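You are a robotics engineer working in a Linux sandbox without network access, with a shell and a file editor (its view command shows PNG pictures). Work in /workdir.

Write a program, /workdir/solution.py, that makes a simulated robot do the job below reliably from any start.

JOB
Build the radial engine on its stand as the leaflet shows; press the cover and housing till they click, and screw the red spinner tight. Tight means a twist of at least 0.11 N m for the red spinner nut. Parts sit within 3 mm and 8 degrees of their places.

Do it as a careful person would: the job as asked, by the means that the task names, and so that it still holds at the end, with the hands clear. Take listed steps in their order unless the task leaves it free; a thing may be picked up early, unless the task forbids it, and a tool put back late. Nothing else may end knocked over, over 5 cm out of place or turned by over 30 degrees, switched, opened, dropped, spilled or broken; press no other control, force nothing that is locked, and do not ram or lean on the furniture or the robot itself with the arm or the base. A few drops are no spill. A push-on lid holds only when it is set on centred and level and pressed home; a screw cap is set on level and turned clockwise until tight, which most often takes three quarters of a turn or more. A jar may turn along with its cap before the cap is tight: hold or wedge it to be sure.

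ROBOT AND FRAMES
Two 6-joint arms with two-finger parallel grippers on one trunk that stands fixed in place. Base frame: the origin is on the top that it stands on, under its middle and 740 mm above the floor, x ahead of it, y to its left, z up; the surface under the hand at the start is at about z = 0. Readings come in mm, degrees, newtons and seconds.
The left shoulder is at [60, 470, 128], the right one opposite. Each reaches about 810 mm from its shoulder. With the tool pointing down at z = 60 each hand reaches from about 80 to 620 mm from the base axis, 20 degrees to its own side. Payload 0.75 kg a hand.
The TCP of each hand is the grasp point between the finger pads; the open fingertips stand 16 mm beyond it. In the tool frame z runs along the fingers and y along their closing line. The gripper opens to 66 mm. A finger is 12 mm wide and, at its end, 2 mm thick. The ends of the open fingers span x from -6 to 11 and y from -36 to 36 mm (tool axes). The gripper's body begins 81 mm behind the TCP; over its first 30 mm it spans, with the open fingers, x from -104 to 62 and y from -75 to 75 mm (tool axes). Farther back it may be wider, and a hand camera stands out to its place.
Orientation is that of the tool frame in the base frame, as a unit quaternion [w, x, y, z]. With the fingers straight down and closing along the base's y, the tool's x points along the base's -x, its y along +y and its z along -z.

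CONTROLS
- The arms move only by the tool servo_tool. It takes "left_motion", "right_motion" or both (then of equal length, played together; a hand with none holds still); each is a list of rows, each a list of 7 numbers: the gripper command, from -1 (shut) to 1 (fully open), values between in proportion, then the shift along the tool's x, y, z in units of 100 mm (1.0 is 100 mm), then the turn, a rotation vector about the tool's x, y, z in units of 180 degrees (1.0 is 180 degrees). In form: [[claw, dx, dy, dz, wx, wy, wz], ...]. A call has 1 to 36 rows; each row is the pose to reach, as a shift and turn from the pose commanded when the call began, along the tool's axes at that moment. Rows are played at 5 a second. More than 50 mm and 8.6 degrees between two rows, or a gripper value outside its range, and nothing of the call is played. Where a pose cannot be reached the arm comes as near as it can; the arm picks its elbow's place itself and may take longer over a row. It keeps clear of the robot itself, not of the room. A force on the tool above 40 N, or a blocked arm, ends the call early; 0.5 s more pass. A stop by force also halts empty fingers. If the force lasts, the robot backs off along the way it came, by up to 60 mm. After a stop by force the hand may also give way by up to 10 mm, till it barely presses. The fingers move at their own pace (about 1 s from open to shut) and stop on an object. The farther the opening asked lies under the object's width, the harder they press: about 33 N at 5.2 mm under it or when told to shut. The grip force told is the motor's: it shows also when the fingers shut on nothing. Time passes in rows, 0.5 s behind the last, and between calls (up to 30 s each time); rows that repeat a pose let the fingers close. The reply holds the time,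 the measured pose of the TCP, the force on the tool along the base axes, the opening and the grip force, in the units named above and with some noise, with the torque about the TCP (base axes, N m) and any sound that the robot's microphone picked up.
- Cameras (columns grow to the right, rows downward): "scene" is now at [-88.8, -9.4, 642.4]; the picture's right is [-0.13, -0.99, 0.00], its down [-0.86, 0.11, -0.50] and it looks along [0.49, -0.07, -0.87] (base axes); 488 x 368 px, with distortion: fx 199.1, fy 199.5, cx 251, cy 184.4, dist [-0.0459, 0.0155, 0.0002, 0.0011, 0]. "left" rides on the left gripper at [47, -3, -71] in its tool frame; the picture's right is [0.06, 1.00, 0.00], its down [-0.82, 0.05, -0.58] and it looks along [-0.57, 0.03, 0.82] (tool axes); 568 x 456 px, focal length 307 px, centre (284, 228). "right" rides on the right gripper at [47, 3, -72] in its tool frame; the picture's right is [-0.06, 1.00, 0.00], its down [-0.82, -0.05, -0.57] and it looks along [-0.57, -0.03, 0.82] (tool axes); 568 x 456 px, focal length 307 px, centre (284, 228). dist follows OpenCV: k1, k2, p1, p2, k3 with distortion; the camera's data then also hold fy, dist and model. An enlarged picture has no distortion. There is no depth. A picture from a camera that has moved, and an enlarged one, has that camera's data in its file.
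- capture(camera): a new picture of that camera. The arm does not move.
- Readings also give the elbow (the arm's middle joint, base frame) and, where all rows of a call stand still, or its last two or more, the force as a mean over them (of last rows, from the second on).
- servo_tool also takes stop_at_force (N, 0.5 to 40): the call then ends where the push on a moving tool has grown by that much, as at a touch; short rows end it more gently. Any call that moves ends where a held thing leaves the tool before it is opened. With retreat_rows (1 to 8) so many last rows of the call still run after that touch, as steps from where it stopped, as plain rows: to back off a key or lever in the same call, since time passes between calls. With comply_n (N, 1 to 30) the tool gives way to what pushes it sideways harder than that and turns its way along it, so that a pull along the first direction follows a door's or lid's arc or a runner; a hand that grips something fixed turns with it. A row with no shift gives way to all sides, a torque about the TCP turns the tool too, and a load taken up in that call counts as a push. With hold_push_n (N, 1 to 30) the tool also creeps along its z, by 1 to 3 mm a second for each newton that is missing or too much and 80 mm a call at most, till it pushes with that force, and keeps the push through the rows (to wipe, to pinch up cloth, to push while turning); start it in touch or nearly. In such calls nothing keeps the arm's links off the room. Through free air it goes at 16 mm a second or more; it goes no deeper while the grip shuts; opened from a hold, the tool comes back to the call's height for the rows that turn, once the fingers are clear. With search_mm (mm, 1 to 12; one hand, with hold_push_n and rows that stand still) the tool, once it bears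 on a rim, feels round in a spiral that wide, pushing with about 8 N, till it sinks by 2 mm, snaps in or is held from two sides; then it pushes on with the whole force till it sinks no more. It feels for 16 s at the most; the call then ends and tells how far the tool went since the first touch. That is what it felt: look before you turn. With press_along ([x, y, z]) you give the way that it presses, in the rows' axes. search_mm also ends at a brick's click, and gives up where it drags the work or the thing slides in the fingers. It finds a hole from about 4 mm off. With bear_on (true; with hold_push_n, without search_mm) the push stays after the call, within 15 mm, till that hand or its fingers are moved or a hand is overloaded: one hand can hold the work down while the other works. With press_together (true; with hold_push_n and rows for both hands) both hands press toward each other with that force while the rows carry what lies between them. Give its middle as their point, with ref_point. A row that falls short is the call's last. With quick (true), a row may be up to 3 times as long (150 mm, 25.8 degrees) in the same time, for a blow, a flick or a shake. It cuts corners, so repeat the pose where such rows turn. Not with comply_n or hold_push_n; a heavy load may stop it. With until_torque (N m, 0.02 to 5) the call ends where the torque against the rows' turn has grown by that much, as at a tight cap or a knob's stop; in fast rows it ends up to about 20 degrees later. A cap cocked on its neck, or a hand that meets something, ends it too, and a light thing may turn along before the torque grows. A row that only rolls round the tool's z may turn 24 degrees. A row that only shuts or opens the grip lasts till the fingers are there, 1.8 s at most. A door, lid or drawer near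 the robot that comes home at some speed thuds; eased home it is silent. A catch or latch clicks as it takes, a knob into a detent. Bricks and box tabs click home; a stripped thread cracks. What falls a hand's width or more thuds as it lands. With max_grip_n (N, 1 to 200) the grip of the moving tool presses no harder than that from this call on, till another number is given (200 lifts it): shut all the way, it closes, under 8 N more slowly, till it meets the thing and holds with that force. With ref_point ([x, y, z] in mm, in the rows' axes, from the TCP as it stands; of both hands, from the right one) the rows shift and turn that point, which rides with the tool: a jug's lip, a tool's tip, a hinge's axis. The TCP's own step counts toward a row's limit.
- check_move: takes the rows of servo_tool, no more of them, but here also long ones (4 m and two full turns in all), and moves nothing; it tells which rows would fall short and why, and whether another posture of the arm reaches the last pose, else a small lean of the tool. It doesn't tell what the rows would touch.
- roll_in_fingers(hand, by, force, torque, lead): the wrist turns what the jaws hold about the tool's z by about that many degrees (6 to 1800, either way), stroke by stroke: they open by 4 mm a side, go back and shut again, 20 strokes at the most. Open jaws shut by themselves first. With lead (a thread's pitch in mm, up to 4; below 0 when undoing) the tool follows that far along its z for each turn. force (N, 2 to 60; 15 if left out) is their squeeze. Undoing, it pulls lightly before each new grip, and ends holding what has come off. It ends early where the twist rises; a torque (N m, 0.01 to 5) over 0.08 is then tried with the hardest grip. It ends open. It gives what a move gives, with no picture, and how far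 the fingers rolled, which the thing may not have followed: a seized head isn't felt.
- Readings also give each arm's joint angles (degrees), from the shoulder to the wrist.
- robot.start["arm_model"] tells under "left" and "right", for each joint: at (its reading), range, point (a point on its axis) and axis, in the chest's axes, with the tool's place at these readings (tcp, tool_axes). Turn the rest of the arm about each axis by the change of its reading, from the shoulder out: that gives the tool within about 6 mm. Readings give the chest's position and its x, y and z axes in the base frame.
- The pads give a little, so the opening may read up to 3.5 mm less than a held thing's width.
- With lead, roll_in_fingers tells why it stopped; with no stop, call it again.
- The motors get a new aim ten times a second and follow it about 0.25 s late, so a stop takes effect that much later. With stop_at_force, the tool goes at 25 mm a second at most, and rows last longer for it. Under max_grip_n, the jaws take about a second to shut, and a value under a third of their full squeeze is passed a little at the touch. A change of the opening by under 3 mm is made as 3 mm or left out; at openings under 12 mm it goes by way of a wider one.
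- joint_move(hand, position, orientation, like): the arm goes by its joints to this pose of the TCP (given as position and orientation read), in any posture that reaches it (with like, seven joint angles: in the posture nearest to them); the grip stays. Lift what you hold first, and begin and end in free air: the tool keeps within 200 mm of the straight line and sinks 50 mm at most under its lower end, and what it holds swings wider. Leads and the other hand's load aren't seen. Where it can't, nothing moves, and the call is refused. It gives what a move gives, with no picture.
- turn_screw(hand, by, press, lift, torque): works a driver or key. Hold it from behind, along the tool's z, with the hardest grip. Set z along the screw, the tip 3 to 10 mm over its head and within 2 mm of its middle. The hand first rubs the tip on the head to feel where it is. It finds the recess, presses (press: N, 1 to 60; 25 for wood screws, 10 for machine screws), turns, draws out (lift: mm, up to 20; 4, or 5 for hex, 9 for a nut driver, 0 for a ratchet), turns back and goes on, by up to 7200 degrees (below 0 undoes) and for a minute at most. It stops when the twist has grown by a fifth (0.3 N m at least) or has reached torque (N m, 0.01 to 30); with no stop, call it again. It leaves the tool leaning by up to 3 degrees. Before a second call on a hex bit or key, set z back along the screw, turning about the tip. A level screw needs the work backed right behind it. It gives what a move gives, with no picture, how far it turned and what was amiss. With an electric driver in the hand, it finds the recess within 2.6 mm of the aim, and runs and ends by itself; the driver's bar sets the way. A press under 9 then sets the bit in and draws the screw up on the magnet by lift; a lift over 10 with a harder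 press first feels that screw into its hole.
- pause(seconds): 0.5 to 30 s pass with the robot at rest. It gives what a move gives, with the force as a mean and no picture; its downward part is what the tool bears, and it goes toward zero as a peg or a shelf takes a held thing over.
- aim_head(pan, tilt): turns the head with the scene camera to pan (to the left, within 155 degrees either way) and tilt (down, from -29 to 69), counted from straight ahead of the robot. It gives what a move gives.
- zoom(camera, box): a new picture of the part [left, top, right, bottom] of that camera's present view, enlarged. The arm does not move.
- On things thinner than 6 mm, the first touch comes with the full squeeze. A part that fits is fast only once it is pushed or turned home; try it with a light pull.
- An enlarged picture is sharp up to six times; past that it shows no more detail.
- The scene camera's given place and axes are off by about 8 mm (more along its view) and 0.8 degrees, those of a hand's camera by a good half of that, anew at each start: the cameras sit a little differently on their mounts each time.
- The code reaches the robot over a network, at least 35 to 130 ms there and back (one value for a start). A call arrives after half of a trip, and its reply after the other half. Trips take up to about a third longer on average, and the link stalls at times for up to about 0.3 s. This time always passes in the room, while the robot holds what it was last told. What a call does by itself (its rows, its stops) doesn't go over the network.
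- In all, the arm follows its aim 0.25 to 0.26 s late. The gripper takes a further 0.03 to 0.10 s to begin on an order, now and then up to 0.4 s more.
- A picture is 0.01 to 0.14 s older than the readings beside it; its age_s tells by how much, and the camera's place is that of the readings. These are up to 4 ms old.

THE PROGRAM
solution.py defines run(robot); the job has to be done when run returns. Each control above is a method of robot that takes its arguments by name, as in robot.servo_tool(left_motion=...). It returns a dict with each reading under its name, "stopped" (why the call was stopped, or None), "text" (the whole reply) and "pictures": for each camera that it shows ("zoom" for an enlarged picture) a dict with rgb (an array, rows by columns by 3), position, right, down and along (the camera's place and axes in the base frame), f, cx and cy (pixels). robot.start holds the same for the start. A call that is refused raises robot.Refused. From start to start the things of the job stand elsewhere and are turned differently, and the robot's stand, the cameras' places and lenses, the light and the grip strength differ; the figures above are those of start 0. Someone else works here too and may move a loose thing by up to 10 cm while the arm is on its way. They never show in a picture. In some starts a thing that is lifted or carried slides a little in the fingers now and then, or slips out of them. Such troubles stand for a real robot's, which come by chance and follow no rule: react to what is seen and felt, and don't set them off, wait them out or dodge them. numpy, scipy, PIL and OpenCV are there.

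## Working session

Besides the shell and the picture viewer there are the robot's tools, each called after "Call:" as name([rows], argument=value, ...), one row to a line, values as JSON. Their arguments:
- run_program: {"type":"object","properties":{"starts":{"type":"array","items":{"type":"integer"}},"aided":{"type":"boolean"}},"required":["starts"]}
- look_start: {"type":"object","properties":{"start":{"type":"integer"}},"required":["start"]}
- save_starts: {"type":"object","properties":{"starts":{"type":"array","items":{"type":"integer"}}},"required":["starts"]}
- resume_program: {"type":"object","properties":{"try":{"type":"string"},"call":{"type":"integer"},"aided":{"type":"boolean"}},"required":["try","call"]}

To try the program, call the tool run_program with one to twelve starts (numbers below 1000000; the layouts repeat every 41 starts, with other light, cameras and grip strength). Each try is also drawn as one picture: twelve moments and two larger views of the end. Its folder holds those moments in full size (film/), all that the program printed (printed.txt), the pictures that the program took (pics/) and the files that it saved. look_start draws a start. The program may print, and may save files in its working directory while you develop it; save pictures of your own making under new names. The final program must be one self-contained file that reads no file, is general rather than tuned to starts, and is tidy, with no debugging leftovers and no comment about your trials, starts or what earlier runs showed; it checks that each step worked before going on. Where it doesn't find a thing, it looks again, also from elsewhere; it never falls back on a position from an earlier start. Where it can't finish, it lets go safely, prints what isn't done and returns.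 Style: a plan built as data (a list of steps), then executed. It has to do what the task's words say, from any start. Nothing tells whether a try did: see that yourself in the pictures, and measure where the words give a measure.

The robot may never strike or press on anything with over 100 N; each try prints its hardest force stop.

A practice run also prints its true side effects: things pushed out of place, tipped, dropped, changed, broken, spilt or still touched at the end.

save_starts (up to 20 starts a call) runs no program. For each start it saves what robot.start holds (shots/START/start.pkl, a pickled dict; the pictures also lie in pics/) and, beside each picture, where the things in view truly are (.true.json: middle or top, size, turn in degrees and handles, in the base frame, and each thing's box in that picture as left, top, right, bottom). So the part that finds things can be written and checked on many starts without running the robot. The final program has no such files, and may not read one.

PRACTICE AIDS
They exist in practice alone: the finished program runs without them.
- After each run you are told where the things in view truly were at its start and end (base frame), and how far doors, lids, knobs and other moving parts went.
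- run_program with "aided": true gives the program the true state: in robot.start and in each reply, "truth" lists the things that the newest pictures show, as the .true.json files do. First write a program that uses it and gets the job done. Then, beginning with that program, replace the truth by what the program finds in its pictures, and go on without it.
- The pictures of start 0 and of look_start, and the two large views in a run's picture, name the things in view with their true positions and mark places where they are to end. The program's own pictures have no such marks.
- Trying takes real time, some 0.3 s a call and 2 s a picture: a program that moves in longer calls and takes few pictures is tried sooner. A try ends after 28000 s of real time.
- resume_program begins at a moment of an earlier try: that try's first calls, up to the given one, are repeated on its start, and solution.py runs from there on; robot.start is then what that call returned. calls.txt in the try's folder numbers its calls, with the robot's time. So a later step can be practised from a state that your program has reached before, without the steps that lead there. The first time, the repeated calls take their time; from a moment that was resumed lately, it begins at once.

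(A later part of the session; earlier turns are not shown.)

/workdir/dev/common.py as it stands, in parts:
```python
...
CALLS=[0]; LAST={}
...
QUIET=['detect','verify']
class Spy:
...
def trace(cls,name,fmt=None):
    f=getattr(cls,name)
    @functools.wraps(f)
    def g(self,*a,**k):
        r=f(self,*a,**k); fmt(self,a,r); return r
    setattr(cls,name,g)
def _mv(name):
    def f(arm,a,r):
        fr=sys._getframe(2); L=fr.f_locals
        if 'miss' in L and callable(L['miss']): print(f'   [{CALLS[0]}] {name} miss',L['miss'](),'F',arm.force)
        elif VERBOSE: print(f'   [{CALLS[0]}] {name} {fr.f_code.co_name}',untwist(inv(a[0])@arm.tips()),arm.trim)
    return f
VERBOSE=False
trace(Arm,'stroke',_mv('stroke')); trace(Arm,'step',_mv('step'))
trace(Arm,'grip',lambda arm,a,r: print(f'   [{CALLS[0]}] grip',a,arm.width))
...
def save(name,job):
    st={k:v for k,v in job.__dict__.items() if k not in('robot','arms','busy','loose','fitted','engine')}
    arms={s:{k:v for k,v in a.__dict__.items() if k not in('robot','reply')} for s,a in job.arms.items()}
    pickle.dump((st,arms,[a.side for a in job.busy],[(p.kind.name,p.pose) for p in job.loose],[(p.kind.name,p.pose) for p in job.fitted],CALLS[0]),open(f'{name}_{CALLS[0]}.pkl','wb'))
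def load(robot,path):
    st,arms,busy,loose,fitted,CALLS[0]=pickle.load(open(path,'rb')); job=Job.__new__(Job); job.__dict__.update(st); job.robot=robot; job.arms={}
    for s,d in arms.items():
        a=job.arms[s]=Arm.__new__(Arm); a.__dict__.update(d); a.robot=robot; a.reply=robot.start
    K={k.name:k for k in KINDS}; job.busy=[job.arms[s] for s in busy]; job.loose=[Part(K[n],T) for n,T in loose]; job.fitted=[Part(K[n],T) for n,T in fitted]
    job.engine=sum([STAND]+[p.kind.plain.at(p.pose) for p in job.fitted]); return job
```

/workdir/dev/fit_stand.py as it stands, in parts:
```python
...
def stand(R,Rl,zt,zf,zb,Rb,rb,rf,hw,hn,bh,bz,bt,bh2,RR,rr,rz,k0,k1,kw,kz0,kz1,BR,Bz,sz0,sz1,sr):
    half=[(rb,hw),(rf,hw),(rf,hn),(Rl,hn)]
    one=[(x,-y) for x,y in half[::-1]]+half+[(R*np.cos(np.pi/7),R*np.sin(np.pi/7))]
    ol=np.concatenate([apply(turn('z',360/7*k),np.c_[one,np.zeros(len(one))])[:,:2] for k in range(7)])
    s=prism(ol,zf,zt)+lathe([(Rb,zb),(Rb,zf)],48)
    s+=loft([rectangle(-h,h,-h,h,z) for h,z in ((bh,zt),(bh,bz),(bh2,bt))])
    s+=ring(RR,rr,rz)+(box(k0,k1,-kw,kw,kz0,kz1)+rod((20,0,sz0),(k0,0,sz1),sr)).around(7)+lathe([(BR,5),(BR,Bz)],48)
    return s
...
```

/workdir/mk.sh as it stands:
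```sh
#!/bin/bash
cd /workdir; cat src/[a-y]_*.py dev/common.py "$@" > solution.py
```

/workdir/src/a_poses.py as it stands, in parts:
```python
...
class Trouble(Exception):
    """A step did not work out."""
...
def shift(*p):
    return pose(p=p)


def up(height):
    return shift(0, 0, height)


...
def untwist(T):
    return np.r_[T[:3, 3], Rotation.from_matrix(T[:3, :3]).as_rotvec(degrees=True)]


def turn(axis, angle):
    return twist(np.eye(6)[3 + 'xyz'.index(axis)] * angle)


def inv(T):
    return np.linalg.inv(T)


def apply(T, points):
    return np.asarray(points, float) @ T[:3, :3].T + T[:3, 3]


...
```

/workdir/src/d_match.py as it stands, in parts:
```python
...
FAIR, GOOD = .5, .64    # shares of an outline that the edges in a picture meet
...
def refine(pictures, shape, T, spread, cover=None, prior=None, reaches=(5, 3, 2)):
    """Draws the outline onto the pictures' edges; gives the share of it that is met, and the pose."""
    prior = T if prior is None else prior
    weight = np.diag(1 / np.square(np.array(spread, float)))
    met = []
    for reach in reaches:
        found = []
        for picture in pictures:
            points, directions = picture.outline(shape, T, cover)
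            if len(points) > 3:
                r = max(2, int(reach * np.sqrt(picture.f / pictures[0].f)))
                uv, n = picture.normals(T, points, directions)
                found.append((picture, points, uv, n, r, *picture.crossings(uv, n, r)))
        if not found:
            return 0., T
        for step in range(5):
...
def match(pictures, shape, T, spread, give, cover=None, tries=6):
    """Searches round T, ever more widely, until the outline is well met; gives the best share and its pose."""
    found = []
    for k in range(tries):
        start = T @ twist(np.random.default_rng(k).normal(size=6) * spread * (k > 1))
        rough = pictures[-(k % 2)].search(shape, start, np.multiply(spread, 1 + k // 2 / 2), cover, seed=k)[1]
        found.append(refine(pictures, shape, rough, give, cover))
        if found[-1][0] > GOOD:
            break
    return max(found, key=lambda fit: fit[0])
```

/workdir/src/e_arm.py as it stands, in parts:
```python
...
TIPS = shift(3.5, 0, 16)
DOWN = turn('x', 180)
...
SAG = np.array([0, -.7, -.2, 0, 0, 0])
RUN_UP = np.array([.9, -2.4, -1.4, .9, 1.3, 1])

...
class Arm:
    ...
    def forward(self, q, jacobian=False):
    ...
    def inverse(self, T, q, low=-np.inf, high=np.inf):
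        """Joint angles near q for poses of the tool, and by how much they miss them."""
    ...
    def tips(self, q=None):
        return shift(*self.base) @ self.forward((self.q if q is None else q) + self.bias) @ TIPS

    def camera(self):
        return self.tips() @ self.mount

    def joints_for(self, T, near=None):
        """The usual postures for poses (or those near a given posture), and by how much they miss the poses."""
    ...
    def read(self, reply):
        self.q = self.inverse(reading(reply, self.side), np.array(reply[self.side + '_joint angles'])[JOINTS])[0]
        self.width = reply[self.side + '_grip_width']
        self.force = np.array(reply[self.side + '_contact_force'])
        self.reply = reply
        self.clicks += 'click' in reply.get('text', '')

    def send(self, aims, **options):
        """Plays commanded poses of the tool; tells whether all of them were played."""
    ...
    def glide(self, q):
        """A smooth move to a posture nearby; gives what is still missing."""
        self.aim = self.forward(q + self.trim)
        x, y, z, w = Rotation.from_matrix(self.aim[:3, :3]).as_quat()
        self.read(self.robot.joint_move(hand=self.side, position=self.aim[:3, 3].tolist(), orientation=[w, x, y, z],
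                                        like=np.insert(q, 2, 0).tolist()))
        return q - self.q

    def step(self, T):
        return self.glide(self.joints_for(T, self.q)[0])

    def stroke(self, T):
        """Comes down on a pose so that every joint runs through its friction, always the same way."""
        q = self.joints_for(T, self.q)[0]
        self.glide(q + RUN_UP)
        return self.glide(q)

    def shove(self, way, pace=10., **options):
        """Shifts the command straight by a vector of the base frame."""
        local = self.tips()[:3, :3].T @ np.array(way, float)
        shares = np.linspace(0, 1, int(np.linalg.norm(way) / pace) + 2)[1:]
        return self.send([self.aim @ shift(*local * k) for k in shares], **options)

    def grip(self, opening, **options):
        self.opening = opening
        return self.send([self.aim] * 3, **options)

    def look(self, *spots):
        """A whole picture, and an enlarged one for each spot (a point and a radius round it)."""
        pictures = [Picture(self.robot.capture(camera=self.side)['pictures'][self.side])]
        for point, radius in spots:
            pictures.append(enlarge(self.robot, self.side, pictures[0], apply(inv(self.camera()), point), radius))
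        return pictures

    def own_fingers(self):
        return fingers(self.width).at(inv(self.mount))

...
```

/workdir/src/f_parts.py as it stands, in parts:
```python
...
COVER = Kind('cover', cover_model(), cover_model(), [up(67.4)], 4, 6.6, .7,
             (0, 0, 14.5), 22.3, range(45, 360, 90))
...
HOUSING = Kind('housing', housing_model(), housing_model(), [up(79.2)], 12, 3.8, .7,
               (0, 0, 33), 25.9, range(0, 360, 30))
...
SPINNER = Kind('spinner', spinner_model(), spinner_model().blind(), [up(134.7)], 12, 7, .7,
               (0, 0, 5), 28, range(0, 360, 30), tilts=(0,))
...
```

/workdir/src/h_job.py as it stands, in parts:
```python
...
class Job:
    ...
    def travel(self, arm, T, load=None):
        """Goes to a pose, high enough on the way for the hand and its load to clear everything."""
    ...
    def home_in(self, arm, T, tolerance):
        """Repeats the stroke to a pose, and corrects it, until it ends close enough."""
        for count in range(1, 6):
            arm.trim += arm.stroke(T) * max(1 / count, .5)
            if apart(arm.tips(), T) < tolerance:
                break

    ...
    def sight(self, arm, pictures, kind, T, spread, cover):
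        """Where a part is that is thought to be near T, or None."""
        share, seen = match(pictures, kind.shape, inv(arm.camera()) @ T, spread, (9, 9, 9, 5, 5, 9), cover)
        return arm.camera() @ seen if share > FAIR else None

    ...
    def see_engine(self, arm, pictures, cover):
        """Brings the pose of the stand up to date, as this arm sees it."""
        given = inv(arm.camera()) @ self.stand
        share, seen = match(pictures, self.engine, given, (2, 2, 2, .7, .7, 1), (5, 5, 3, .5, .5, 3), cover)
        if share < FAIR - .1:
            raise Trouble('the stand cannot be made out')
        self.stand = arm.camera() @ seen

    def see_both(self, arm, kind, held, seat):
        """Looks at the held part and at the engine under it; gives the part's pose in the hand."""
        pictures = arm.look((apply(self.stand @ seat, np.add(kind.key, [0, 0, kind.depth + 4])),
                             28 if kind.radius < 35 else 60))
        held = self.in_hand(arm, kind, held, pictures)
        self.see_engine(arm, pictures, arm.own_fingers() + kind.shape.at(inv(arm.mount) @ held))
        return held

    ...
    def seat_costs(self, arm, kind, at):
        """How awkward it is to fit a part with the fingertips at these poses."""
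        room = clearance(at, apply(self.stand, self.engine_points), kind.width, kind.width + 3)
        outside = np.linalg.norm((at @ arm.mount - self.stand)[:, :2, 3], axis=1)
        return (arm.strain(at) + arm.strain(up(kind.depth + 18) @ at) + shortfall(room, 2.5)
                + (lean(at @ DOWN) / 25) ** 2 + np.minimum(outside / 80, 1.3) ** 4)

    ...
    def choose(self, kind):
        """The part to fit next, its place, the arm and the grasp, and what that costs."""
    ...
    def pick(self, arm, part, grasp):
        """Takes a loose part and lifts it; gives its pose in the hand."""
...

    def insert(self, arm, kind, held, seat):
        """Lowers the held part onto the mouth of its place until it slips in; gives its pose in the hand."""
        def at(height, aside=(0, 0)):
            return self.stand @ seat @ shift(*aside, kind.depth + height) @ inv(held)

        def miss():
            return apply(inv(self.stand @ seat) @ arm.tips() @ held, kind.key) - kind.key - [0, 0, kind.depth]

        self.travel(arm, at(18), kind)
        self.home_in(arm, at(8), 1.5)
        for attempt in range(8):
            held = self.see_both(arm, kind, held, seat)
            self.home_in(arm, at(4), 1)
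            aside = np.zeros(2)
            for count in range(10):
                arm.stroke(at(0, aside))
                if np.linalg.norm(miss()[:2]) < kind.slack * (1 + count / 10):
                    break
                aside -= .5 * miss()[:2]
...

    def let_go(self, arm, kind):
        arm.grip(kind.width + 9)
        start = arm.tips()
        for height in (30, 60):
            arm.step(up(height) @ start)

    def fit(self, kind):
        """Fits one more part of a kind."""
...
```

View /workdir/m.png

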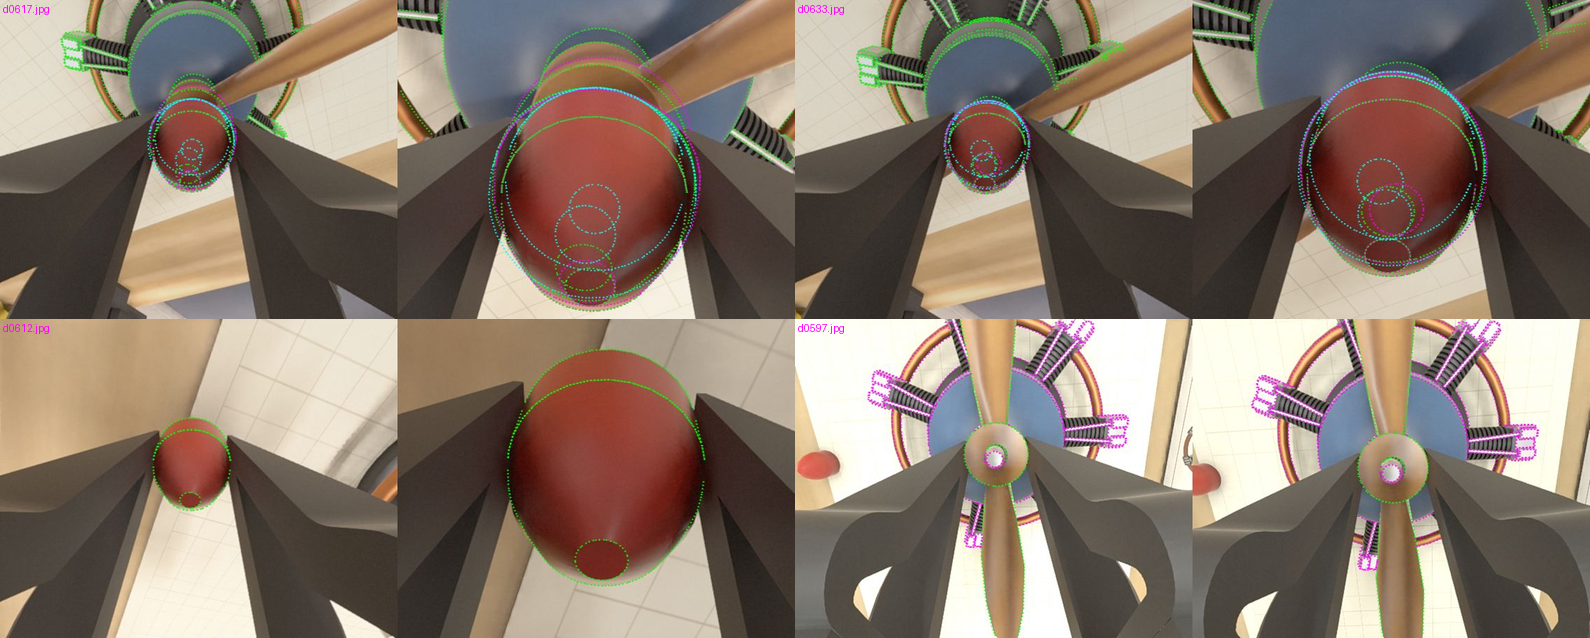

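```bash
cd /workdir && cat > dev/x12.py <<'E'
def run(robot):
    robot=Spy(robot); job=load(robot,'/workdir/runs/024_start2/s_601.pkl')
    QUIET.extend(['sight','see_engine'])
    kind=SPINNER
    part, seat, arm, g, cost = job.choose(kind)
    held = job.pick(arm, part, kind.grasps[g]@shift(3.5,0,2))
    seat = seat @ kind.turns[job.seat_costs(arm, kind, job.stand @ seat @ kind.turns @ inv(held)).argmin()]
    def at(height, aside=(0, 0)): return job.stand @ seat @ shift(*aside, kind.depth + height) @ inv(held)
    def miss(): return apply(inv(job.stand @ seat) @ arm.tips() @ held, kind.key) - kind.key - [0, 0, kind.depth]
    job.travel(arm, at(18), kind); job.home_in(arm, at(8), 1.5)
    held = job.see_both(arm, kind, held, seat); job.x=(held,seat); save('s',job)
    glide=arm.glide
    def g2(q):
        r=glide(q); keep=job.stand
        job.see_engine(arm,arm.look(),arm.own_fingers()+kind.shape.at(inv(arm.mount)@held)); top=apply(job.stand,[0,0,141.6]); job.stand=keep
        print('      glide',CALLS[0],'part',apply(arm.tips()@held,[0,0,0]),'stud',top,arm.force); return r
    arm.glide=g2
    job.home_in(arm, at(4), 1)
    aside = np.zeros(2)
    for count in range(4):
        arm.stroke(at(0, aside))
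        aside -= .5 * miss()[:2]
    arm.step(at(-4, aside)); arm.step(at(-7, aside))
    del arm.glide
    held = job.see_both(arm, kind, held, seat); print(arm.q)
    job.x=(held,seat); save('s',job)
E
./mk.sh dev/x12.py; python3 -c "import solution"
```

```text
(no output)
```

Call:
resume_program(try="024_start2", call=601, aided=true)

```text
start 2: the program ran to its end; ended at 610 s after 44 calls; force stops 0; side effects: radial spinner is still touched; picture: runs/025_start2/film.png
truly, at the start (base frame, mm): finned cylinder middle [517.0, 390.0, 17.0], turned 165.0 degrees; finned cylinder middle [437.0, 355.0, 18.0], turned 93.0 degrees; finned cylinder middle [436.0, 231.0, 18.0], turned -16.0 degrees; finned cylinder middle [471.0, 284.0, 18.0], turned -25.0 degrees; finned cylinder middle [325.0, 306.0, 18.0], turned 59.0 degrees; finned cylinder middle [387.0, 171.0, 18.0], turned -47.0 degrees; finned cylinder middle [245.0, 377.0, 18.0], turned 38.0 degrees; planet gear middle [484.0, -105.0, 12.0], turned -162.0 degrees; planet gear middle [516.0, -236.0, 12.0], turned 149.0 degrees; planet gear middle [350.0, -405.0, 12.0], turned -73.0 degrees; wooden propeller middle [212.0, -173.0, 12.0], turned -40.0 degrees; crankcase cover middle [445.0, -190.0, 18.0], turned -90.0 degrees; blue gear housing middle [438.0, -427.0, 35.0], turned 80.0 degrees; red spinner nut middle [194.0, -5.0, 21.0], turned 106.0 degrees; engine stand middle [372.0, 15.0, 40.0], turned -90.0 degrees; cream work board middle [355.0, 15.0, 3.0], turned -90.0 degrees
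truly, at the end (base frame, mm): finned cylinder middle [355.0, -41.0, 58.0], turned -102.0 degrees; finned cylinder middle [408.0, 68.0, 58.0], turned 51.0 degrees; finned cylinder middle [355.0, 80.0, 58.0], turned 103.0 degrees; finned cylinder middle [313.0, -7.0, 58.0], turned -155.0 degrees; finned cylinder middle [313.0, 46.0, 58.0], turned 154.0 degrees; finned cylinder middle [431.0, 18.0, 58.0], turned -1.0 degrees; finned cylinder middle [407.0, -29.0, 58.0], turned -52.0 degrees; wooden propeller middle [369.0, 20.0, 127.0], turned 90.0 degrees; crankcase cover middle [369.0, 19.0, 80.0], turned 180.0 degrees; blue gear housing middle [369.0, 19.0, 110.0], turned 30.0 degrees; red spinner nut middle [373.0, 17.0, 157.0], turned -34.0 degrees; engine stand middle [371.0, 19.0, 40.0], turned -90.0 degrees; cream work board middle [355.0, 15.0, 3.0], turned -90.0 degrees; grass pack middle [241.0, -655.0, 12.0], turned -91.0 degrees; putty pack middle [309.0, -655.0, 14.0], turned -90.0 degrees; radial engine leaflet middle [639.0, 95.0, 133.0], turned -90.0 degrees
[601] t=570.3 CHOOSE spinner [194.   -5.    5.5   0.    0.  106. ] seat 0 left grasp 0 0 cost 2.6
   [611] grip (0,) 26.0
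   held [ 3.81  0.    2.07  0.04 -0.39 -1.54] change [-0.17 -0.62  0.56 -0.13  0.4   0.56]
   held [ 3.74 -0.19  1.94  0.07 -0.32 -4.29] change [ 0.07  0.01  0.13 -0.04 -0.06  2.75]
   both: stand [372.24  16.56   0.32   0.03   0.24  -0.41] rel [-0.72  0.54  6.99  0.05 -0.19  2.73]
      glide 621 part [367.38  16.18 158.86] stud [373.04  16.78 142.32] [ 6.5 -7.8  0.2]
      glide 623 part [372.78  16.35 146.24] stud [372.65  16.53 141.55] [ 0.7 -1.8  3.7]
      glide 625 part [367.59  16.63 152.99] stud [372.6   16.74 141.91] [-0.5  2.2 -5. ]
      glide 627 part [372.3   16.33 141.41] stud [372.63  16.14 142.1 ] [-2.9  2.9  0.5]
   [627] stroke miss [-0.39 -0.39 -0.61] F [-2.9  2.9  0.5]
      glide 629 part [368.5   17.54 150.16] stud [369.92  19.13 141.9 ] [ 0.   0.4 -4.5]
      glide 631 part [373.61  17.27 142.06] stud [369.52  19.   142.29] [ 0.2 -1.4  3.5]
   [631] stroke miss [0.27 1.08 0.04] F [ 0.2 -1.4  3.5]
      glide 633 part [366.92  16.49 150.99] stud [369.74  19.08 142.36] [ 0.4  0.1 -4.5]
      glide 635 part [372.24  16.01 142.11] stud [369.17  18.62 142.35] [ 0.8 -1.1  3.2]
   [635] stroke miss [-0.28 -0.7   0.08] F [ 0.8 -1.1  3.2]
      glide 637 part [367.97  16.63 153.48] stud [370.27  19.2  141.93] [ 0.2  1.7 -5.1]
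      glide 639 part [373.23  16.35 142.66] stud [369.56  18.79 142.52] [ 0.4 -1.7  3. ]
   [639] stroke miss [0.4  0.09 0.64] F [ 0.4 -1.7  3. ]
      glide 641 part [373.92  16.39 141.79] stud [369.66  18.69 141.98] [ 5.1 -9.9 13.4]
   [641] step miss [ 0.97  0.47 -0.23] F [ 5.1 -9.9 13.4]
      glide 643 part [373.91  16.42 141.81] stud [369.58  18.82 141.99] [ 5.3 -9.6 14.4]
   [643] step miss [ 0.95  0.5  -0.21] F [ 5.3 -9.6 14.4]
   held [ 3.6  -0.1   1.97  0.08  1.09 -3.25] change [ 0.19 -0.02 -0.12 -0.06 -1.41 -1.04]
   both: stand [369.21  19.04   0.13   0.05   0.13  -0.17] rel [ 5.23  0.01 -0.13 -0.54 -1.96 -1.36]
[  54.87   41.21   39.62    3.91   94.81 -159.53]
```

```bash
cd /workdir && python3 - <<'E'
p='src/e_arm.py'; s=open(p).read()
a=s.index("    def stroke("); b=s.index("    def shove(")
s=s[:a]+'''    def stroke(self, q):
        """Comes down on a posture so that every joint runs through its friction, always the same way."""
        self.glide(q + RUN_UP)
        return self.glide(q)

    def swung(self, q, z):
        """The posture in which the shoulder alone has brought the fingertips to a height."""
        for _ in range(2):
            here, below = self.tips(np.array([q, q + SHOULDER]))[:, 2, 3]
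            q = q + SHOULDER * (z - here) / (below - here)
        return q

    def swing(self, rise):
        """Raises or lowers the command by the shoulder alone: the other joints stay put in their friction."""
        return self.glide(self.swung(self.wish, self.tips(self.wish)[2, 3] + rise))

'''+s[b:]
s=s.replace('''        self.aim = self.forward(q + self.trim)
        x, y, z, w''','''        self.wish, self.aim = q, self.forward(q + self.trim)
        x, y, z, w''')
s=s.replace("RUN_UP = ","SHOULDER = np.eye(6)[1]\nRUN_UP = ")
open(p,'w').write(s)
p='src/d_match.py'; s=open(p).read()
s=s.replace('''    found = []
    for k in range(tries):''','''    found = [refine(pictures, shape, T, give, cover)]
    for k in range(tries):''')
s=s.replace("        if found[-1][0] > GOOD:\n","        if max(fit[0] for fit in found) > GOOD:\n")
open(p,'w').write(s)
p='src/h_job.py'; s=open(p).read()
s=s.replace("arm.trim += arm.stroke(T) * max(1 / count, .5)","arm.trim += arm.stroke(arm.joints_for(T, arm.q)[0]) * max(1 / count, .5)")
a=s.index("    def insert("); b=s.index("    def let_go(")
s=s[:a]+'''    def enter(self, arm, kind, held, seat):
        """Lowers the held part onto the mouth of its place until it slips in; gives its pose in the hand."""
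        def at(height):
            return self.stand @ seat @ up(kind.depth + height) @ inv(held)

        def miss(q=None):
            return apply(arm.tips(q) @ held, kind.key) - apply(at(0) @ held, kind.key)

        self.travel(arm, at(25), kind)
        self.home_in(arm, at(10), 1.5)
        for attempt in range(8):
            held = self.see_both(arm, kind, held, seat)
            aside, level = np.zeros(3), at(0)[2, 3]
            for count in range(12):
                missing = arm.stroke(arm.swung(arm.joints_for(shift(*aside) @ at(0), arm.q)[0], level + 4))
                off = miss(arm.swung(arm.q, level)) * [1, 1, 0]
                print('      line', count, off, miss())
                if np.linalg.norm(off) < kind.slack * (1 + count / 10):
                    break
                if count == 0:
                    arm.trim += missing * .7
                else:
                    aside -= .5 * off
            arm.swing(-miss()[2] - 4)
            print('      push', miss(), arm.force)
            if miss()[2] < -2.2:
                return held
            arm.swing(20)
            print('      lift', miss(), arm.force)
        raise Trouble(f'the {kind.name} does not find its way in')

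    def insert(self, arm, kind, held, seat):
        held = self.enter(arm, kind, held, seat)
        arm.step(up(-1.5) @ self.stand @ seat @ inv(held))
        held = self.see_both(arm, kind, held, seat)
        if kind in (COVER, HOUSING):
            for f in (12, 18, 24, 30, 30):
                arm.send([arm.aim] * 8, hold_push_n=f, press_along=(-arm.tips()[2, :3]).tolist()); print('   press', f, arm.force, arm.clicks)
                if 'snap' in arm.reply['text']: break
            held = self.see_both(arm, kind, held, seat)
            arm.step(arm.tips())
        return held

'''+s[b:]
open(p,'w').write(s)
p='dev/common.py'; s=open(p).read()
s=s.replace("trace(Arm,'stroke',_mv('stroke')); ","")
open(p,'w').write(s)
E
cat > dev/x12.py <<'E'
def run(robot):
    robot=Spy(robot); job=load(robot,'/workdir/runs/024_start2/s_601.pkl')
    QUIET.extend(['sight','see_engine'])
    kind=SPINNER
    part, seat, arm, g, cost = job.choose(kind)
    held = job.pick(arm, part, kind.grasps[g]@shift(3.5,0,2))
    seat = seat @ kind.turns[job.seat_costs(arm, kind, job.stand @ seat @ kind.turns @ inv(held)).argmin()]
    try: held=job.enter(arm,kind,held,seat)
    except Trouble as e: print(e)
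    held = job.see_both(arm, kind, held, seat); print(arm.q)
    job.x=(held,seat); save('s',job)
E
sed -i 's/for attempt in range(8):/for attempt in range(ATTEMPTS):/' src/h_job.py; echo "ATTEMPTS=2" >> dev/x12.py
./mk.sh dev/x12.py; python3 -c "import solution"
```

```text
(no output)
```

Call:
resume_program(try="024_start2", call=601, aided=true)

```text
start 2: the program ran to its end; ended at 603 s after 32 calls; force stops 0; side effects: radial spinner is still touched; picture: runs/026_start2/film.png
truly, at the start (base frame, mm): finned cylinder middle [517.0, 390.0, 17.0], turned 165.0 degrees; finned cylinder middle [437.0, 355.0, 18.0], turned 93.0 degrees; finned cylinder middle [436.0, 231.0, 18.0], turned -16.0 degrees; finned cylinder middle [471.0, 284.0, 18.0], turned -25.0 degrees; finned cylinder middle [325.0, 306.0, 18.0], turned 59.0 degrees; finned cylinder middle [387.0, 171.0, 18.0], turned -47.0 degrees; finned cylinder middle [245.0, 377.0, 18.0], turned 38.0 degrees; planet gear middle [484.0, -105.0, 12.0], turned -162.0 degrees; planet gear middle [516.0, -236.0, 12.0], turned 149.0 degrees; planet gear middle [350.0, -405.0, 12.0], turned -73.0 degrees; wooden propeller middle [212.0, -173.0, 12.0], turned -40.0 degrees; crankcase cover middle [445.0, -190.0, 18.0], turned -90.0 degrees; blue gear housing middle [438.0, -427.0, 35.0], turned 80.0 degrees; red spinner nut middle [194.0, -5.0, 21.0], turned 106.0 degrees; engine stand middle [372.0, 15.0, 40.0], turned -90.0 degrees; cream work board middle [355.0, 15.0, 3.0], turned -90.0 degrees
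truly, at the end (base frame, mm): finned cylinder middle [358.0, -43.0, 58.0], turned -103.0 degrees; finned cylinder middle [410.0, 65.0, 58.0], turned 51.0 degrees; finned cylinder middle [358.0, 78.0, 58.0], turned 102.0 degrees; finned cylinder middle [316.0, -9.0, 58.0], turned -155.0 degrees; finned cylinder middle [316.0, 44.0, 58.0], turned 154.0 degrees; finned cylinder middle [433.0, 17.0, 58.0], turned -1.0 degrees; finned cylinder middle [410.0, -31.0, 58.0], turned -52.0 degrees; wooden propeller middle [372.0, 17.0, 127.0], turned 90.0 degrees; crankcase cover middle [371.0, 17.0, 80.0], turned 180.0 degrees; blue gear housing middle [371.0, 18.0, 110.0], turned 30.0 degrees; red spinner nut middle [371.0, 18.0, 156.0], turned -151.0 degrees; engine stand middle [374.0, 17.0, 40.0], turned -90.0 degrees; cream work board middle [355.0, 15.0, 3.0], turned -90.0 degrees; grass pack middle [241.0, -655.0, 12.0], turned -91.0 degrees; putty pack middle [309.0, -655.0, 14.0], turned -90.0 degrees; pigment set middle [171.0, -668.0, 17.0], turned -92.0 degrees
[601] t=570.3 CHOOSE spinner [194.   -5.    5.5   0.    0.  106. ] seat 0 left grasp 0 0 cost 2.6
   [611] grip (0,) 25.7
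   held [ 4.9  -0.09  1.56  0.05 -0.36 -2.24] change [-0.76 -1.14  1.01  0.02  0.28  1.57]
   held [ 4.86  0.07  1.49  0.07 -0.35 -0.1 ] change [ 0.04  0.02  0.07 -0.01 -0.01 -2.14]
   both: stand [372.3   16.43   0.75   0.06  -0.07  -0.6 ] rel [-0.34 -1.62  8.69 -0.48 -0.47 -1.8 ]
      line 0 [ 0.72 -0.22  0.  ] [ 0.67 -0.14  3.39]
      line 1 [-0.03  0.13  0.  ] [-0.09  0.22  4.03]
      push [ 0.44  0.63 -1.22] [-4.   4.7  4.7]
      lift [ 0.54  0.62 -0.82] [ 12.7 -17.8   3.3]
   held [ 4.83  0.04  1.45  0.32  0.15 -0.82] change [ 0.04 -0.04 -0.01 -0.25 -0.5   0.72]
   both: stand [372.51  16.81   0.88  -0.01  -0.12  -0.58] rel [-0.38  0.14 -0.96 -0.26 -0.31  0.6 ]
      line 0 [ 0.15 -0.16  0.  ] [ 0.09 -0.05  4.23]
      push [ 0.14  0.78 -1.33] [-5.5  5.4  3.1]
      lift [ 0.14  0.87 -1.03] [ 4.3 -8.6  0.3]
the spinner does not find its way in
   held [ 4.74  0.12  1.34  0.55  0.58 -0.13] change [ 0.19 -0.05  0.14 -0.51 -0.93 -2.11]
   both: stand [372.24  17.39   0.8   -0.11  -0.16  -0.66] rel [-0.34  0.17 -0.87 -0.25 -0.24 -0.9 ]
[55.27 40.9  40.32  3.5  94.81 83.91]
```

```bash
cd /workdir && ls runs/026_start2/*.pkl; cat > dev/x12.py <<'E'
def run(robot):
    robot=Spy(robot); job=load(robot,'/workdir/runs/026_start2/s_633.pkl')
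    QUIET.extend(['see_engine'])
    kind=SPINNER; arm=job.arms['left']; held,seat=job.x
    arm.swing(-20); print(arm.force, arm.q)
    def show():
        pics=arm.look((apply(job.stand@seat,[0,0,10]),28)); cover=arm.own_fingers()
        job.see_engine(arm,pics,cover+kind.shape.at(inv(arm.camera())@job.stand@seat))
        eng=job.engine.at(inv(arm.camera())@job.stand)
        T=job.sight(arm,pics,kind,job.stand@seat@up(3),(1,1,2,2,2,2),cover+eng)
        print('stand',untwist(job.stand),'spinner',None if T is None else untwist(inv(job.stand@seat)@T),'tips',untwist(inv(job.stand@seat)@arm.tips()@DOWN),arm.q,arm.width,arm.force,arm.reply['left_moment'],arm.reply['t'])
    for k in range(4):
        arm.read(robot.roll_in_fingers(hand='left',by=360,force=15,torque=.16,lead=1.25)); show()
E
./mk.sh dev/x12.py; python3 -c "import solution"
```

```text
runs/026_start2/s_633.pkl
```

Call:
resume_program(try="026_start2", call=633, aided=true)

```text
start 2: the program ran to its end; ended at 702 s after 13 calls; force stops 0; side effects: radial spinner is still touched; picture: runs/027_start2/film.png
truly, at the start (base frame, mm): finned cylinder middle [517.0, 390.0, 17.0], turned 165.0 degrees; finned cylinder middle [437.0, 355.0, 18.0], turned 93.0 degrees; finned cylinder middle [436.0, 231.0, 18.0], turned -16.0 degrees; finned cylinder middle [471.0, 284.0, 18.0], turned -25.0 degrees; finned cylinder middle [325.0, 306.0, 18.0], turned 59.0 degrees; finned cylinder middle [387.0, 171.0, 18.0], turned -47.0 degrees; finned cylinder middle [245.0, 377.0, 18.0], turned 38.0 degrees; planet gear middle [484.0, -105.0, 12.0], turned -162.0 degrees; planet gear middle [516.0, -236.0, 12.0], turned 149.0 degrees; planet gear middle [350.0, -405.0, 12.0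], turned -73.0 degrees; wooden propeller middle [212.0, -173.0, 12.0], turned -40.0 degrees; crankcase cover middle [445.0, -190.0, 18.0], turned -90.0 degrees; blue gear housing middle [438.0, -427.0, 35.0], turned 80.0 degrees; red spinner nut middle [194.0, -5.0, 21.0], turned 106.0 degrees; engine stand middle [372.0, 15.0, 40.0], turned -90.0 degrees; cream work board middle [355.0, 15.0, 3.0], turned -90.0 degrees
truly, at the end (base frame, mm): finned cylinder middle [358.0, -43.0, 58.0], turned -103.0 degrees; finned cylinder middle [410.0, 65.0, 58.0], turned 51.0 degrees; finned cylinder middle [358.0, 78.0, 58.0], turned 102.0 degrees; finned cylinder middle [316.0, -9.0, 58.0], turned -155.0 degrees; finned cylinder middle [316.0, 44.0, 58.0], turned 154.0 degrees; finned cylinder middle [434.0, 17.0, 58.0], turned -1.0 degrees; finned cylinder middle [410.0, -31.0, 58.0], turned -52.0 degrees; wooden propeller middle [371.0, 18.0, 129.0], turned 92.0 degrees; crankcase cover middle [371.0, 18.0, 81.0], turned -179.0 degrees; blue gear housing middle [371.0, 18.0, 111.0], turned 31.0 degrees; red spinner nut middle [371.0, 18.0, 157.0], turned -36.0 degrees; engine stand middle [374.0, 18.0, 40.0], turned -90.0 degrees; cream work board middle [356.0, 15.0, 3.0], turned -90.0 degrees; grass pack middle [241.0, -655.0, 12.0], turned -91.0 degrees; putty pack middle [309.0, -655.0, 14.0], turned -90.0 degrees; pigment set middle [171.0, -668.0, 17.0], turned -92.0 degrees
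[ 5.  -8.5 12.1] [55.29 40.93 40.35  3.5  94.74 83.92]
   [635] roll_in_fingers SAYS ['heard: pop', 'fingers rolled: 105.0', 'strokes: 2', 'stopped: it has come off its thread and is still held']
   [637] sight spinner 0.25
   [637] sight spinner 0.34
   [637] sight spinner 0.62
   [637] sight spinner 0.46
   [637] sight spinner 0.61
   [637] sight spinner 0.30
   [637] sight spinner 0.61
stand [371.53  16.91   0.81  -0.63  -0.11  -0.73] spinner [ 0.12  0.51  5.44 -0.69  0.19 -0.93] tips [  -1.22   -4.12    5.98    0.63    1.38 -106.98] [ 54.98  38.36  45.18   3.92  91.16 -22.36] 26.0 [ 3.8 -4.2  1.3] [0.18, 0.09, -0.08] 610.7
   [638] roll_in_fingers SAYS ['fingers rolled: 144.0', 'strokes: 5', 'stopped: the arm has no room for the strokes']
   [640] sight spinner 0.61
   [640] sight spinner 0.80
stand [372.41  16.24   1.34  -0.87  -0.5   -0.38] spinner [ 0.16  0.35  5.86 -0.74  0.06  1.  ] tips [ 0.52 -2.45  8.39  0.79  0.18 99.71] [  55.34   37.31   46.52    3.29   91.3  -175.  ] 27.0 [-6.5 10.8 -5.6] [-0.2, -0.03, 0.03] 647.6
   [641] roll_in_fingers SAYS ['fingers rolled: 3.0', 'strokes: 3', 'stopped: the arm has no room for the strokes']
   [643] sight spinner 0.46
   [643] sight spinner 0.81
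stand [372.02  16.56   1.39  -0.66  -0.26  -0.41] spinner [ 0.21  0.27  5.77 -0.58  0.13  0.4 ] tips [ 1.01 -4.7   6.5   1.02  1.11 99.45] [  55.62   37.54   46.46    2.66   91.89 -175.06] 26.7 [-5.3  8.4  0.2] [-0.21, -0.04, 0.09] 674.7
   [644] roll_in_fingers SAYS ['fingers rolled: 3.0', 'strokes: 3', 'stopped: the arm has no room for the strokes']
   [646] sight spinner 0.41
   [646] sight spinner 0.79
stand [372.43  16.54   1.05  -0.51  -0.48  -0.49] spinner [ 0.26  0.23  6.41 -0.5   0.44  1.89] tips [ 1.28 -7.19  5.63  0.94  2.33 99.05] [  56.06   37.77   46.3     1.68   92.64 -175.19] 25.7 [-8.5 13.4 -1.5] [-0.17, 0.04, 0.13] 701.7
```

```bash
cd /workdir && cat > dev/x12.py <<'E'
def run(robot):
    robot=Spy(robot); job=load(robot,'/workdir/runs/026_start2/s_633.pkl')
    QUIET.extend(['see_engine','sight'])
    kind=SPINNER; arm=job.arms['left']; held,seat=job.x
    arm.swing(-17); print(arm.force, arm.q)
    def show(tag):
        pics=arm.look((apply(job.stand@seat,[0,0,10]),28)); cover=arm.own_fingers()
        job.see_engine(arm,pics,cover+kind.shape.at(inv(arm.camera())@job.stand@seat))
        eng=job.engine.at(inv(arm.camera())@job.stand)
        T=job.sight(arm,pics,kind,job.stand@seat@up(3),(1,1,2,2,2,2),cover+eng)
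        print(tag,'stand',untwist(job.stand)[[0,1,2,5]],'spinner',None if T is None else untwist(inv(job.stand@seat)@T)[:3],'tips',untwist(inv(job.stand@seat)@arm.tips()@inv(TIPS)@up(16))[:3],arm.q[5].round(1),arm.width,arm.force,arm.reply['left_moment'])
    def roll(by,pace,**k):
        n=int(abs(by)/pace)+1
        return arm.send([arm.aim@turn('z',by*(i+1)/n) for i in range(n)],**k)
    def roll_to(q5,pace,chunk,**k):
        while True:
            by=arm.inverse(arm.aim,arm.q)[0][5]-q5
            if abs(by)<1: return True
            ok=roll(np.clip(by,-chunk,chunk),pace,**k)
            if k: print('    ',arm.q[5].round(1),(arm.inverse(arm.aim,arm.q)[0][5]-arm.q[5]).round(1),arm.reply['left_moment'][2],arm.force[2],arm.reply['stopped'])
            if not ok: return False
    for k in range(7):
        ok=roll_to(-160,8,110,until_torque=.12); show('turned')
        if not ok: break
        arm.grip(38); roll_to(160,22,170); show('back'); arm.grip(0)
    job.x=(held,seat); save('s',job)
E
./mk.sh dev/x12.py; python3 -c "import solution"
```

```text
(no output)
```

Call:
resume_program(try="026_start2", call=633, aided=true)

```text
start 2: the program ran to its end; ended at 726 s after 70 calls; force stops 0; side effects: radial spinner is still touched; picture: runs/028_start2/film.png
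truly, at the start (base frame, mm): finned cylinder middle [517.0, 390.0, 17.0], turned 165.0 degrees; finned cylinder middle [437.0, 355.0, 18.0], turned 93.0 degrees; finned cylinder middle [436.0, 231.0, 18.0], turned -16.0 degrees; finned cylinder middle [471.0, 284.0, 18.0], turned -25.0 degrees; finned cylinder middle [325.0, 306.0, 18.0], turned 59.0 degrees; finned cylinder middle [387.0, 171.0, 18.0], turned -47.0 degrees; finned cylinder middle [245.0, 377.0, 18.0], turned 38.0 degrees; planet gear middle [484.0, -105.0, 12.0], turned -162.0 degrees; planet gear middle [516.0, -236.0, 12.0], turned 149.0 degrees; planet gear middle [350.0, -405.0, 12.0], turned -73.0 degrees; wooden propeller middle [212.0, -173.0, 12.0], turned -40.0 degrees; crankcase cover middle [445.0, -190.0, 18.0], turned -90.0 degrees; blue gear housing middle [438.0, -427.0, 35.0], turned 80.0 degrees; red spinner nut middle [194.0, -5.0, 21.0], turned 106.0 degrees; engine stand middle [372.0, 15.0, 40.0], turned -90.0 degrees; cream work board middle [355.0, 15.0, 3.0], turned -90.0 degrees
truly, at the end (base frame, mm): finned cylinder middle [356.0, -42.0, 58.0], turned -104.0 degrees; finned cylinder middle [411.0, 66.0, 58.0], turned 50.0 degrees; finned cylinder middle [359.0, 79.0, 58.0], turned 102.0 degrees; finned cylinder middle [315.0, -8.0, 58.0], turned -155.0 degrees; finned cylinder middle [316.0, 46.0, 58.0], turned 153.0 degrees; finned cylinder middle [433.0, 17.0, 58.0], turned -2.0 degrees; finned cylinder middle [409.0, -31.0, 58.0], turned -53.0 degrees; wooden propeller middle [371.0, 19.0, 127.0], turned -54.0 degrees; crankcase cover middle [371.0, 18.0, 80.0], turned 177.0 degrees; blue gear housing middle [371.0, 18.0, 110.0], turned 21.0 degrees; red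 spinner nut middle [371.0, 18.0, 150.0], turned 131.0 degrees; engine stand middle [373.0, 18.0, 40.0], turned -91.0 degrees; cream work board middle [356.0, 15.0, 3.0], turned -90.0 degrees; grass pack middle [241.0, -655.0, 12.0], turned -91.0 degrees; putty pack middle [309.0, -655.0, 14.0], turned -90.0 degrees; radial engine leaflet middle [639.0, 95.0, 133.0], turned -90.0 degrees
  -159.6 -0.4 0.15 1.2 None
turned stand [371.67  17.26  -0.37  -0.33] spinner [ 0.6  -0.29  5.05] tips [ 0.4  -0.42  1.36] -159.6 25.7 [ 0.7 -2.8  1.2] [-0.03, -0.24, 0.15]
   [651] grip (38,) 37.8
back stand [371.6   16.89   0.38  -0.59] spinner [-0.02 -0.09  4.39] tips [-1.29  0.17 -0.74] 159.3 37.8 [ 0.7 -0.6 -0.5] [-0.12, -0.04, -0.07]
   [656] grip (0,) 26.0
     50.6 -0.6 0.08 0.9 None
     -59.3 -0.7 0.1 -0.5 None
     -159.2 -0.8 0.13 4.6 None
turned stand [371.84  17.25   0.1   -0.43] spinner [ 0.27 -0.24  3.63] tips [-0.42  0.44 -2.24] -159.2 25.7 [  7.9 -12.9   4.6] [0.17, 0.06, 0.13]
   [662] grip (38,) 37.8
back stand [371.81  17.37   0.39  -0.75] spinner [-0.1  -0.15  3.27] tips [-0.32  0.7  -2.17] 159.2 37.8 [ 5.3 -8.2  4. ] [0.03, 0.14, -0.09]
   [667] grip (0,) 26.0
     50.4 -0.4 0.14 7.2 None
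     -59.4 -0.6 0.15 1.1 None
     -159.4 -0.6 0.17 -2.9 None
turned stand [371.99  17.6    0.04  -0.53] spinner [ 0.09 -0.17  2.26] tips [-0.9   1.25 -1.66] -159.4 25.7 [-9.7 12.2 -2.9] [-0.27, -0.18, 0.17]
   [673] grip (38,) 37.8
back stand [371.87  17.15   0.82  -0.7 ] spinner [-0.1  -0.2   2.07] tips [-0.67  0.63 -1.74] 159.3 37.8 [  7.3 -11.3   3.6] [0.05, -0.03, -0.06]
   [678] grip (0,) 26.4
     50.6 -0.6 0.16 -0.1 None
     -59.5 -0.5 0.15 -0.5 None
     -159.4 -0.6 0.09 0.7 None
turned stand [371.97  17.26   0.22  -0.62] spinner [ 0.04 -0.03  1.22] tips [-0.02 -0.43 -1.82] -159.4 25.7 [ 2.5 -5.   0.7] [0.0, 0.06, 0.09]
   [684] grip (38,) 37.8
back stand [372.51  16.75   0.18  -0.73] spinner [-0.08  0.33  1.06] tips [-0.53  0.44 -1.35] 159.7 37.8 [ 2.1 -3.7  0.7] [-0.05, 0.01, -0.09]
   [689] grip (0,) 26.4
     50.5 -0.5 0.11 -0.3 None
     -59.6 -0.4 0.11 -0.5 None
     -159.1 -0.9 0.22 -0.9 None
turned stand [372.21  17.4    0.45  -0.65] spinner [0.12 0.06 0.02] tips [ 0.35 -0.84 -0.74] -159.1 26.0 [-8.4 11.9 -0.9] [-0.15, 0.05, 0.22]
   [695] grip (38,) 37.8
back stand [371.8   17.23   0.32  -1.01] spinner [-0.07 -0.21 -0.12] tips [ 0.07  0.61 -0.21] 159.4 37.8 [ 1.2 -3.7  0.9] [0.04, 0.06, -0.06]
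   [700] grip (0,) 26.0
   [701] servo_tool SAYS ['stopped in row 3 (left hand): the torque grew by the amount asked; the commanded pose is now the measured one']
     144.4 -0.2 -0.16 4.1 stopped in row 3 (left hand): the torque grew by the amount asked; the commanded pose is now the measured one
turned stand [371.56  18.01   0.44  -1.27] spinner [-0.11  0.04 -0.24] tips [ 0.67  2.02 -1.76] 144.4 26.0 [ 4.9 -6.7  4.1] [0.18, -0.03, -0.16]
```

```bash
cd /workdir && cat > dev/x12.py <<'E'
def run(robot):
    robot=Spy(robot); job=load(robot,'/workdir/runs/026_start2/s_633.pkl')
    QUIET.extend(['see_engine','sight'])
    kind=SPINNER; arm=job.arms['left']; held,seat=job.x
    arm.swing(-17)
    def truth(full=False):
        robot.capture(camera='scene'); d={t['name'][-9:]:t for t in robot.truth}
        if full: print(d['inner nut'])
        return [d[k]['yaw'] if k in d else None for k in ('inner nut','propeller','r housing','ase cover','ine stand')]
    def roll(by,pace,hold=0,**k):
        n=int(abs(by)/pace)+1
        return arm.send([arm.aim@turn('z',by*min(i+1,n)/n) for i in range(n+hold)],**k)
    def roll_to(q5,pace,chunk,log=False,**k):
        while True:
            by=arm.inverse(arm.aim,arm.q)[0][5]-q5
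            if abs(by)<1: return True
            ok=roll(np.clip(by,-chunk,chunk),pace,**k)
            if log: print('    ',arm.q[5].round(1),(arm.inverse(arm.aim,arm.q)[0][5]-arm.q[5]).round(2),arm.reply['left_moment'][2],arm.force[2],truth(),untwist(inv(job.stand@seat)@arm.tips())[2].round(1))
            if not ok: return False
    for k in range(5):
        roll_to(-160,15,170); arm.grip(38); roll_to(160,22,170); print(k,truth(),untwist(inv(job.stand@seat)@arm.tips())[2].round(1)); arm.grip(0)
    save('s',job)
    roll_to(-160,8,40,True); truth(True)
    arm.grip(38); roll_to(160,22,170); arm.grip(0); save('s',job)
    roll_to(120,1.1,2,True,hold=2); truth(True)
E
./mk.sh dev/x12.py; python3 -c "import solution"
```

```text
(no output)
```

Call:
resume_program(try="026_start2", call=633, aided=true)

```text
start 2: the program ran to its end; ended at 716 s after 98 calls; force stops 0; side effects: radial spinner is still touched; picture: runs/029_start2/film.png
truly, at the start (base frame, mm): finned cylinder middle [517.0, 390.0, 17.0], turned 165.0 degrees; finned cylinder middle [437.0, 355.0, 18.0], turned 93.0 degrees; finned cylinder middle [436.0, 231.0, 18.0], turned -16.0 degrees; finned cylinder middle [471.0, 284.0, 18.0], turned -25.0 degrees; finned cylinder middle [325.0, 306.0, 18.0], turned 59.0 degrees; finned cylinder middle [387.0, 171.0, 18.0], turned -47.0 degrees; finned cylinder middle [245.0, 377.0, 18.0], turned 38.0 degrees; planet gear middle [484.0, -105.0, 12.0], turned -162.0 degrees; planet gear middle [516.0, -236.0, 12.0], turned 149.0 degrees; planet gear middle [350.0, -405.0, 12.0], turned -73.0 degrees; wooden propeller middle [212.0, -173.0, 12.0], turned -40.0 degrees; crankcase cover middle [445.0, -190.0, 18.0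], turned -90.0 degrees; blue gear housing middle [438.0, -427.0, 35.0], turned 80.0 degrees; red spinner nut middle [194.0, -5.0, 21.0], turned 106.0 degrees; engine stand middle [372.0, 15.0, 40.0], turned -90.0 degrees; cream work board middle [355.0, 15.0, 3.0], turned -90.0 degrees
truly, at the end (base frame, mm): finned cylinder middle [357.0, -43.0, 58.0], turned -103.0 degrees; finned cylinder middle [411.0, 65.0, 58.0], turned 50.0 degrees; finned cylinder middle [359.0, 78.0, 58.0], turned 102.0 degrees; finned cylinder middle [316.0, -9.0, 58.0], turned -155.0 degrees; finned cylinder middle [316.0, 45.0, 58.0], turned 153.0 degrees; finned cylinder middle [434.0, 17.0, 58.0], turned -1.0 degrees; finned cylinder middle [409.0, -31.0, 58.0], turned -53.0 degrees; wooden propeller middle [372.0, 18.0, 127.0], turned -11.0 degrees; crankcase cover middle [371.0, 18.0, 80.0], turned 177.0 degrees; blue gear housing middle [371.0, 18.0, 110.0], turned 9.0 degrees; red spinner nut middle [372.0, 18.0, 150.0], turned 122.0 degrees; engine stand middle [374.0, 18.0, 40.0], turned -91.0 degrees; cream work board middle [356.0, 15.0, 3.0], turned -90.0 degrees; grass pack middle [241.0, -655.0, 12.0], turned -91.0 degrees; putty pack middle [309.0, -655.0, 14.0], turned -90.0 degrees; radial engine leaflet middle [639.0, 95.0, 133.0], turned -90.0 degrees
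44] grip (38,) 37.8
1 [4.0, 90.0, 30.0, 180.0, -90.0] -1.2
   [648] grip (0,) 26.0
   [651] grip (38,) 37.8
2 [41.0, 30.0, 30.0, 180.0, -90.0] -2.1
   [655] grip (0,) 26.4
   [658] grip (38,) 38.1
3 [80.0, 32.0, 30.0, 180.0, -91.0] -2.1
   [662] grip (0,) 26.7
   [665] grip (38,) 37.5
4 [119.0, 17.0, 29.0, 179.0, -91.0] -1.8
   [669] grip (0,) 26.7
     120.7 -0.67 0.12 -0.1 [80.0, 17.0, 29.0, 179.0, -91.0] -1.5
     80.4 -0.36 0.12 0.6 [40.0, 17.0, 29.0, 179.0, -91.0] -1.6
     40.4 -0.43 0.09 0.2 [0.0, 17.0, 29.0, 179.0, -91.0] -1.7
     0.5 -0.51 0.15 1.9 [-40.0, 16.0, 29.0, 179.0, -91.0] -2.0
     -39.5 -0.47 0.11 -0.4 [-81.0, 16.0, 29.0, 179.0, -91.0] -2.2
     -79.4 -0.62 0.12 0.8 [-121.0, 16.0, 29.0, 179.0, -91.0] -2.1
     -119.8 -0.23 0.14 3.8 [-161.0, 16.0, 29.0, 179.0, -91.0] -2.4
     -159.4 -0.56 0.13 -0.1 [159.0, 10.0, 29.0, 179.0, -91.0] -2.5
{'name': 'red spinner nut', 'centre': [371.0, 18.0, 150.0], 'size': [28.0, 28.0, 31.0], 'yaw': 159.0, 'tilt': 0, 'foot_top_z': [135.0, 166.0]}
   [687] grip (38,) 37.8
   [690] grip (0,) 26.7
     158.4 -0.46 0.18 -0.4 [158.0, 9.0, 29.0, 179.0, -91.0] -0.5
     156.5 -0.49 0.2 -0.3 [156.0, 9.0, 29.0, 179.0, -91.0] -0.5
     154.5 -0.56 0.18 -1.4 [154.0, 8.0, 29.0, 179.0, -91.0] -0.5
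     152.5 -0.52 0.22 -0.3 [152.0, 8.0, 28.0, 179.0, -91.0] -0.5
     150.4 -0.42 0.17 -0.2 [150.0, 7.0, 27.0, 179.0, -91.0] -0.5
     148.4 -0.43 0.2 -1.2 [148.0, 6.0, 26.0, 179.0, -91.0] -0.6
     146.6 -0.61 0.17 -0.5 [146.0, 5.0, 25.0, 178.0, -91.0] -0.6
     144.4 -0.46 0.16 2.2 [144.0, 3.0, 23.0, 178.0, -91.0] -0.5
     142.5 -0.53 0.23 -0.7 [142.0, 2.0, 22.0, 177.0, -91.0] -0.5
     140.5 -0.49 0.18 0.3 [140.0, 1.0, 21.0, 177.0, -91.0] -0.5
     138.6 -0.6 0.24 -0.5 [139.0, 0.0, 20.0, 177.0, -91.0] -0.5
     136.5 -0.5 0.14 0.1 [137.0, -1.0, 19.0, 177.0, -91.0] -0.5
     134.3 -0.36 0.16 -0.3 [135.0, -3.0, 18.0, 177.0, -91.0] -0.4
     132.3 -0.33 0.21 1.0 [133.0, -4.0, 16.0, 177.0, -91.0] -0.4
     130.3 -0.29 0.2 0.1 [131.0, -5.0, 15.0, 177.0, -91.0] -0.4
     128.4 -0.39 0.17 1.4 [129.0, -6.0, 14.0, 177.0, -91.0] -0.4
     126.4 -0.41 0.19 -0.2 [128.0, -7.0, 13.0, 177.0, -91.0] -0.4
     124.5 -0.54 0.21 1.6 [126.0, -9.0, 11.0, 177.0, -91.0] -0.4
     122.5 -0.54 0.17 0.6 [124.0, -10.0, 10.0, 177.0, -91.0] -0.4
     120.5 -0.46 0.2 0.4 [122.0, -11.0, 9.0, 177.0, -91.0] -0.4
{'name': 'red spinner nut', 'centre': [372.0, 18.0, 150.0], 'size': [28.0, 28.0, 31.0], 'yaw': 122.0, 'tilt': 0, 'foot_top_z': [134.0, 166.0]}
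```

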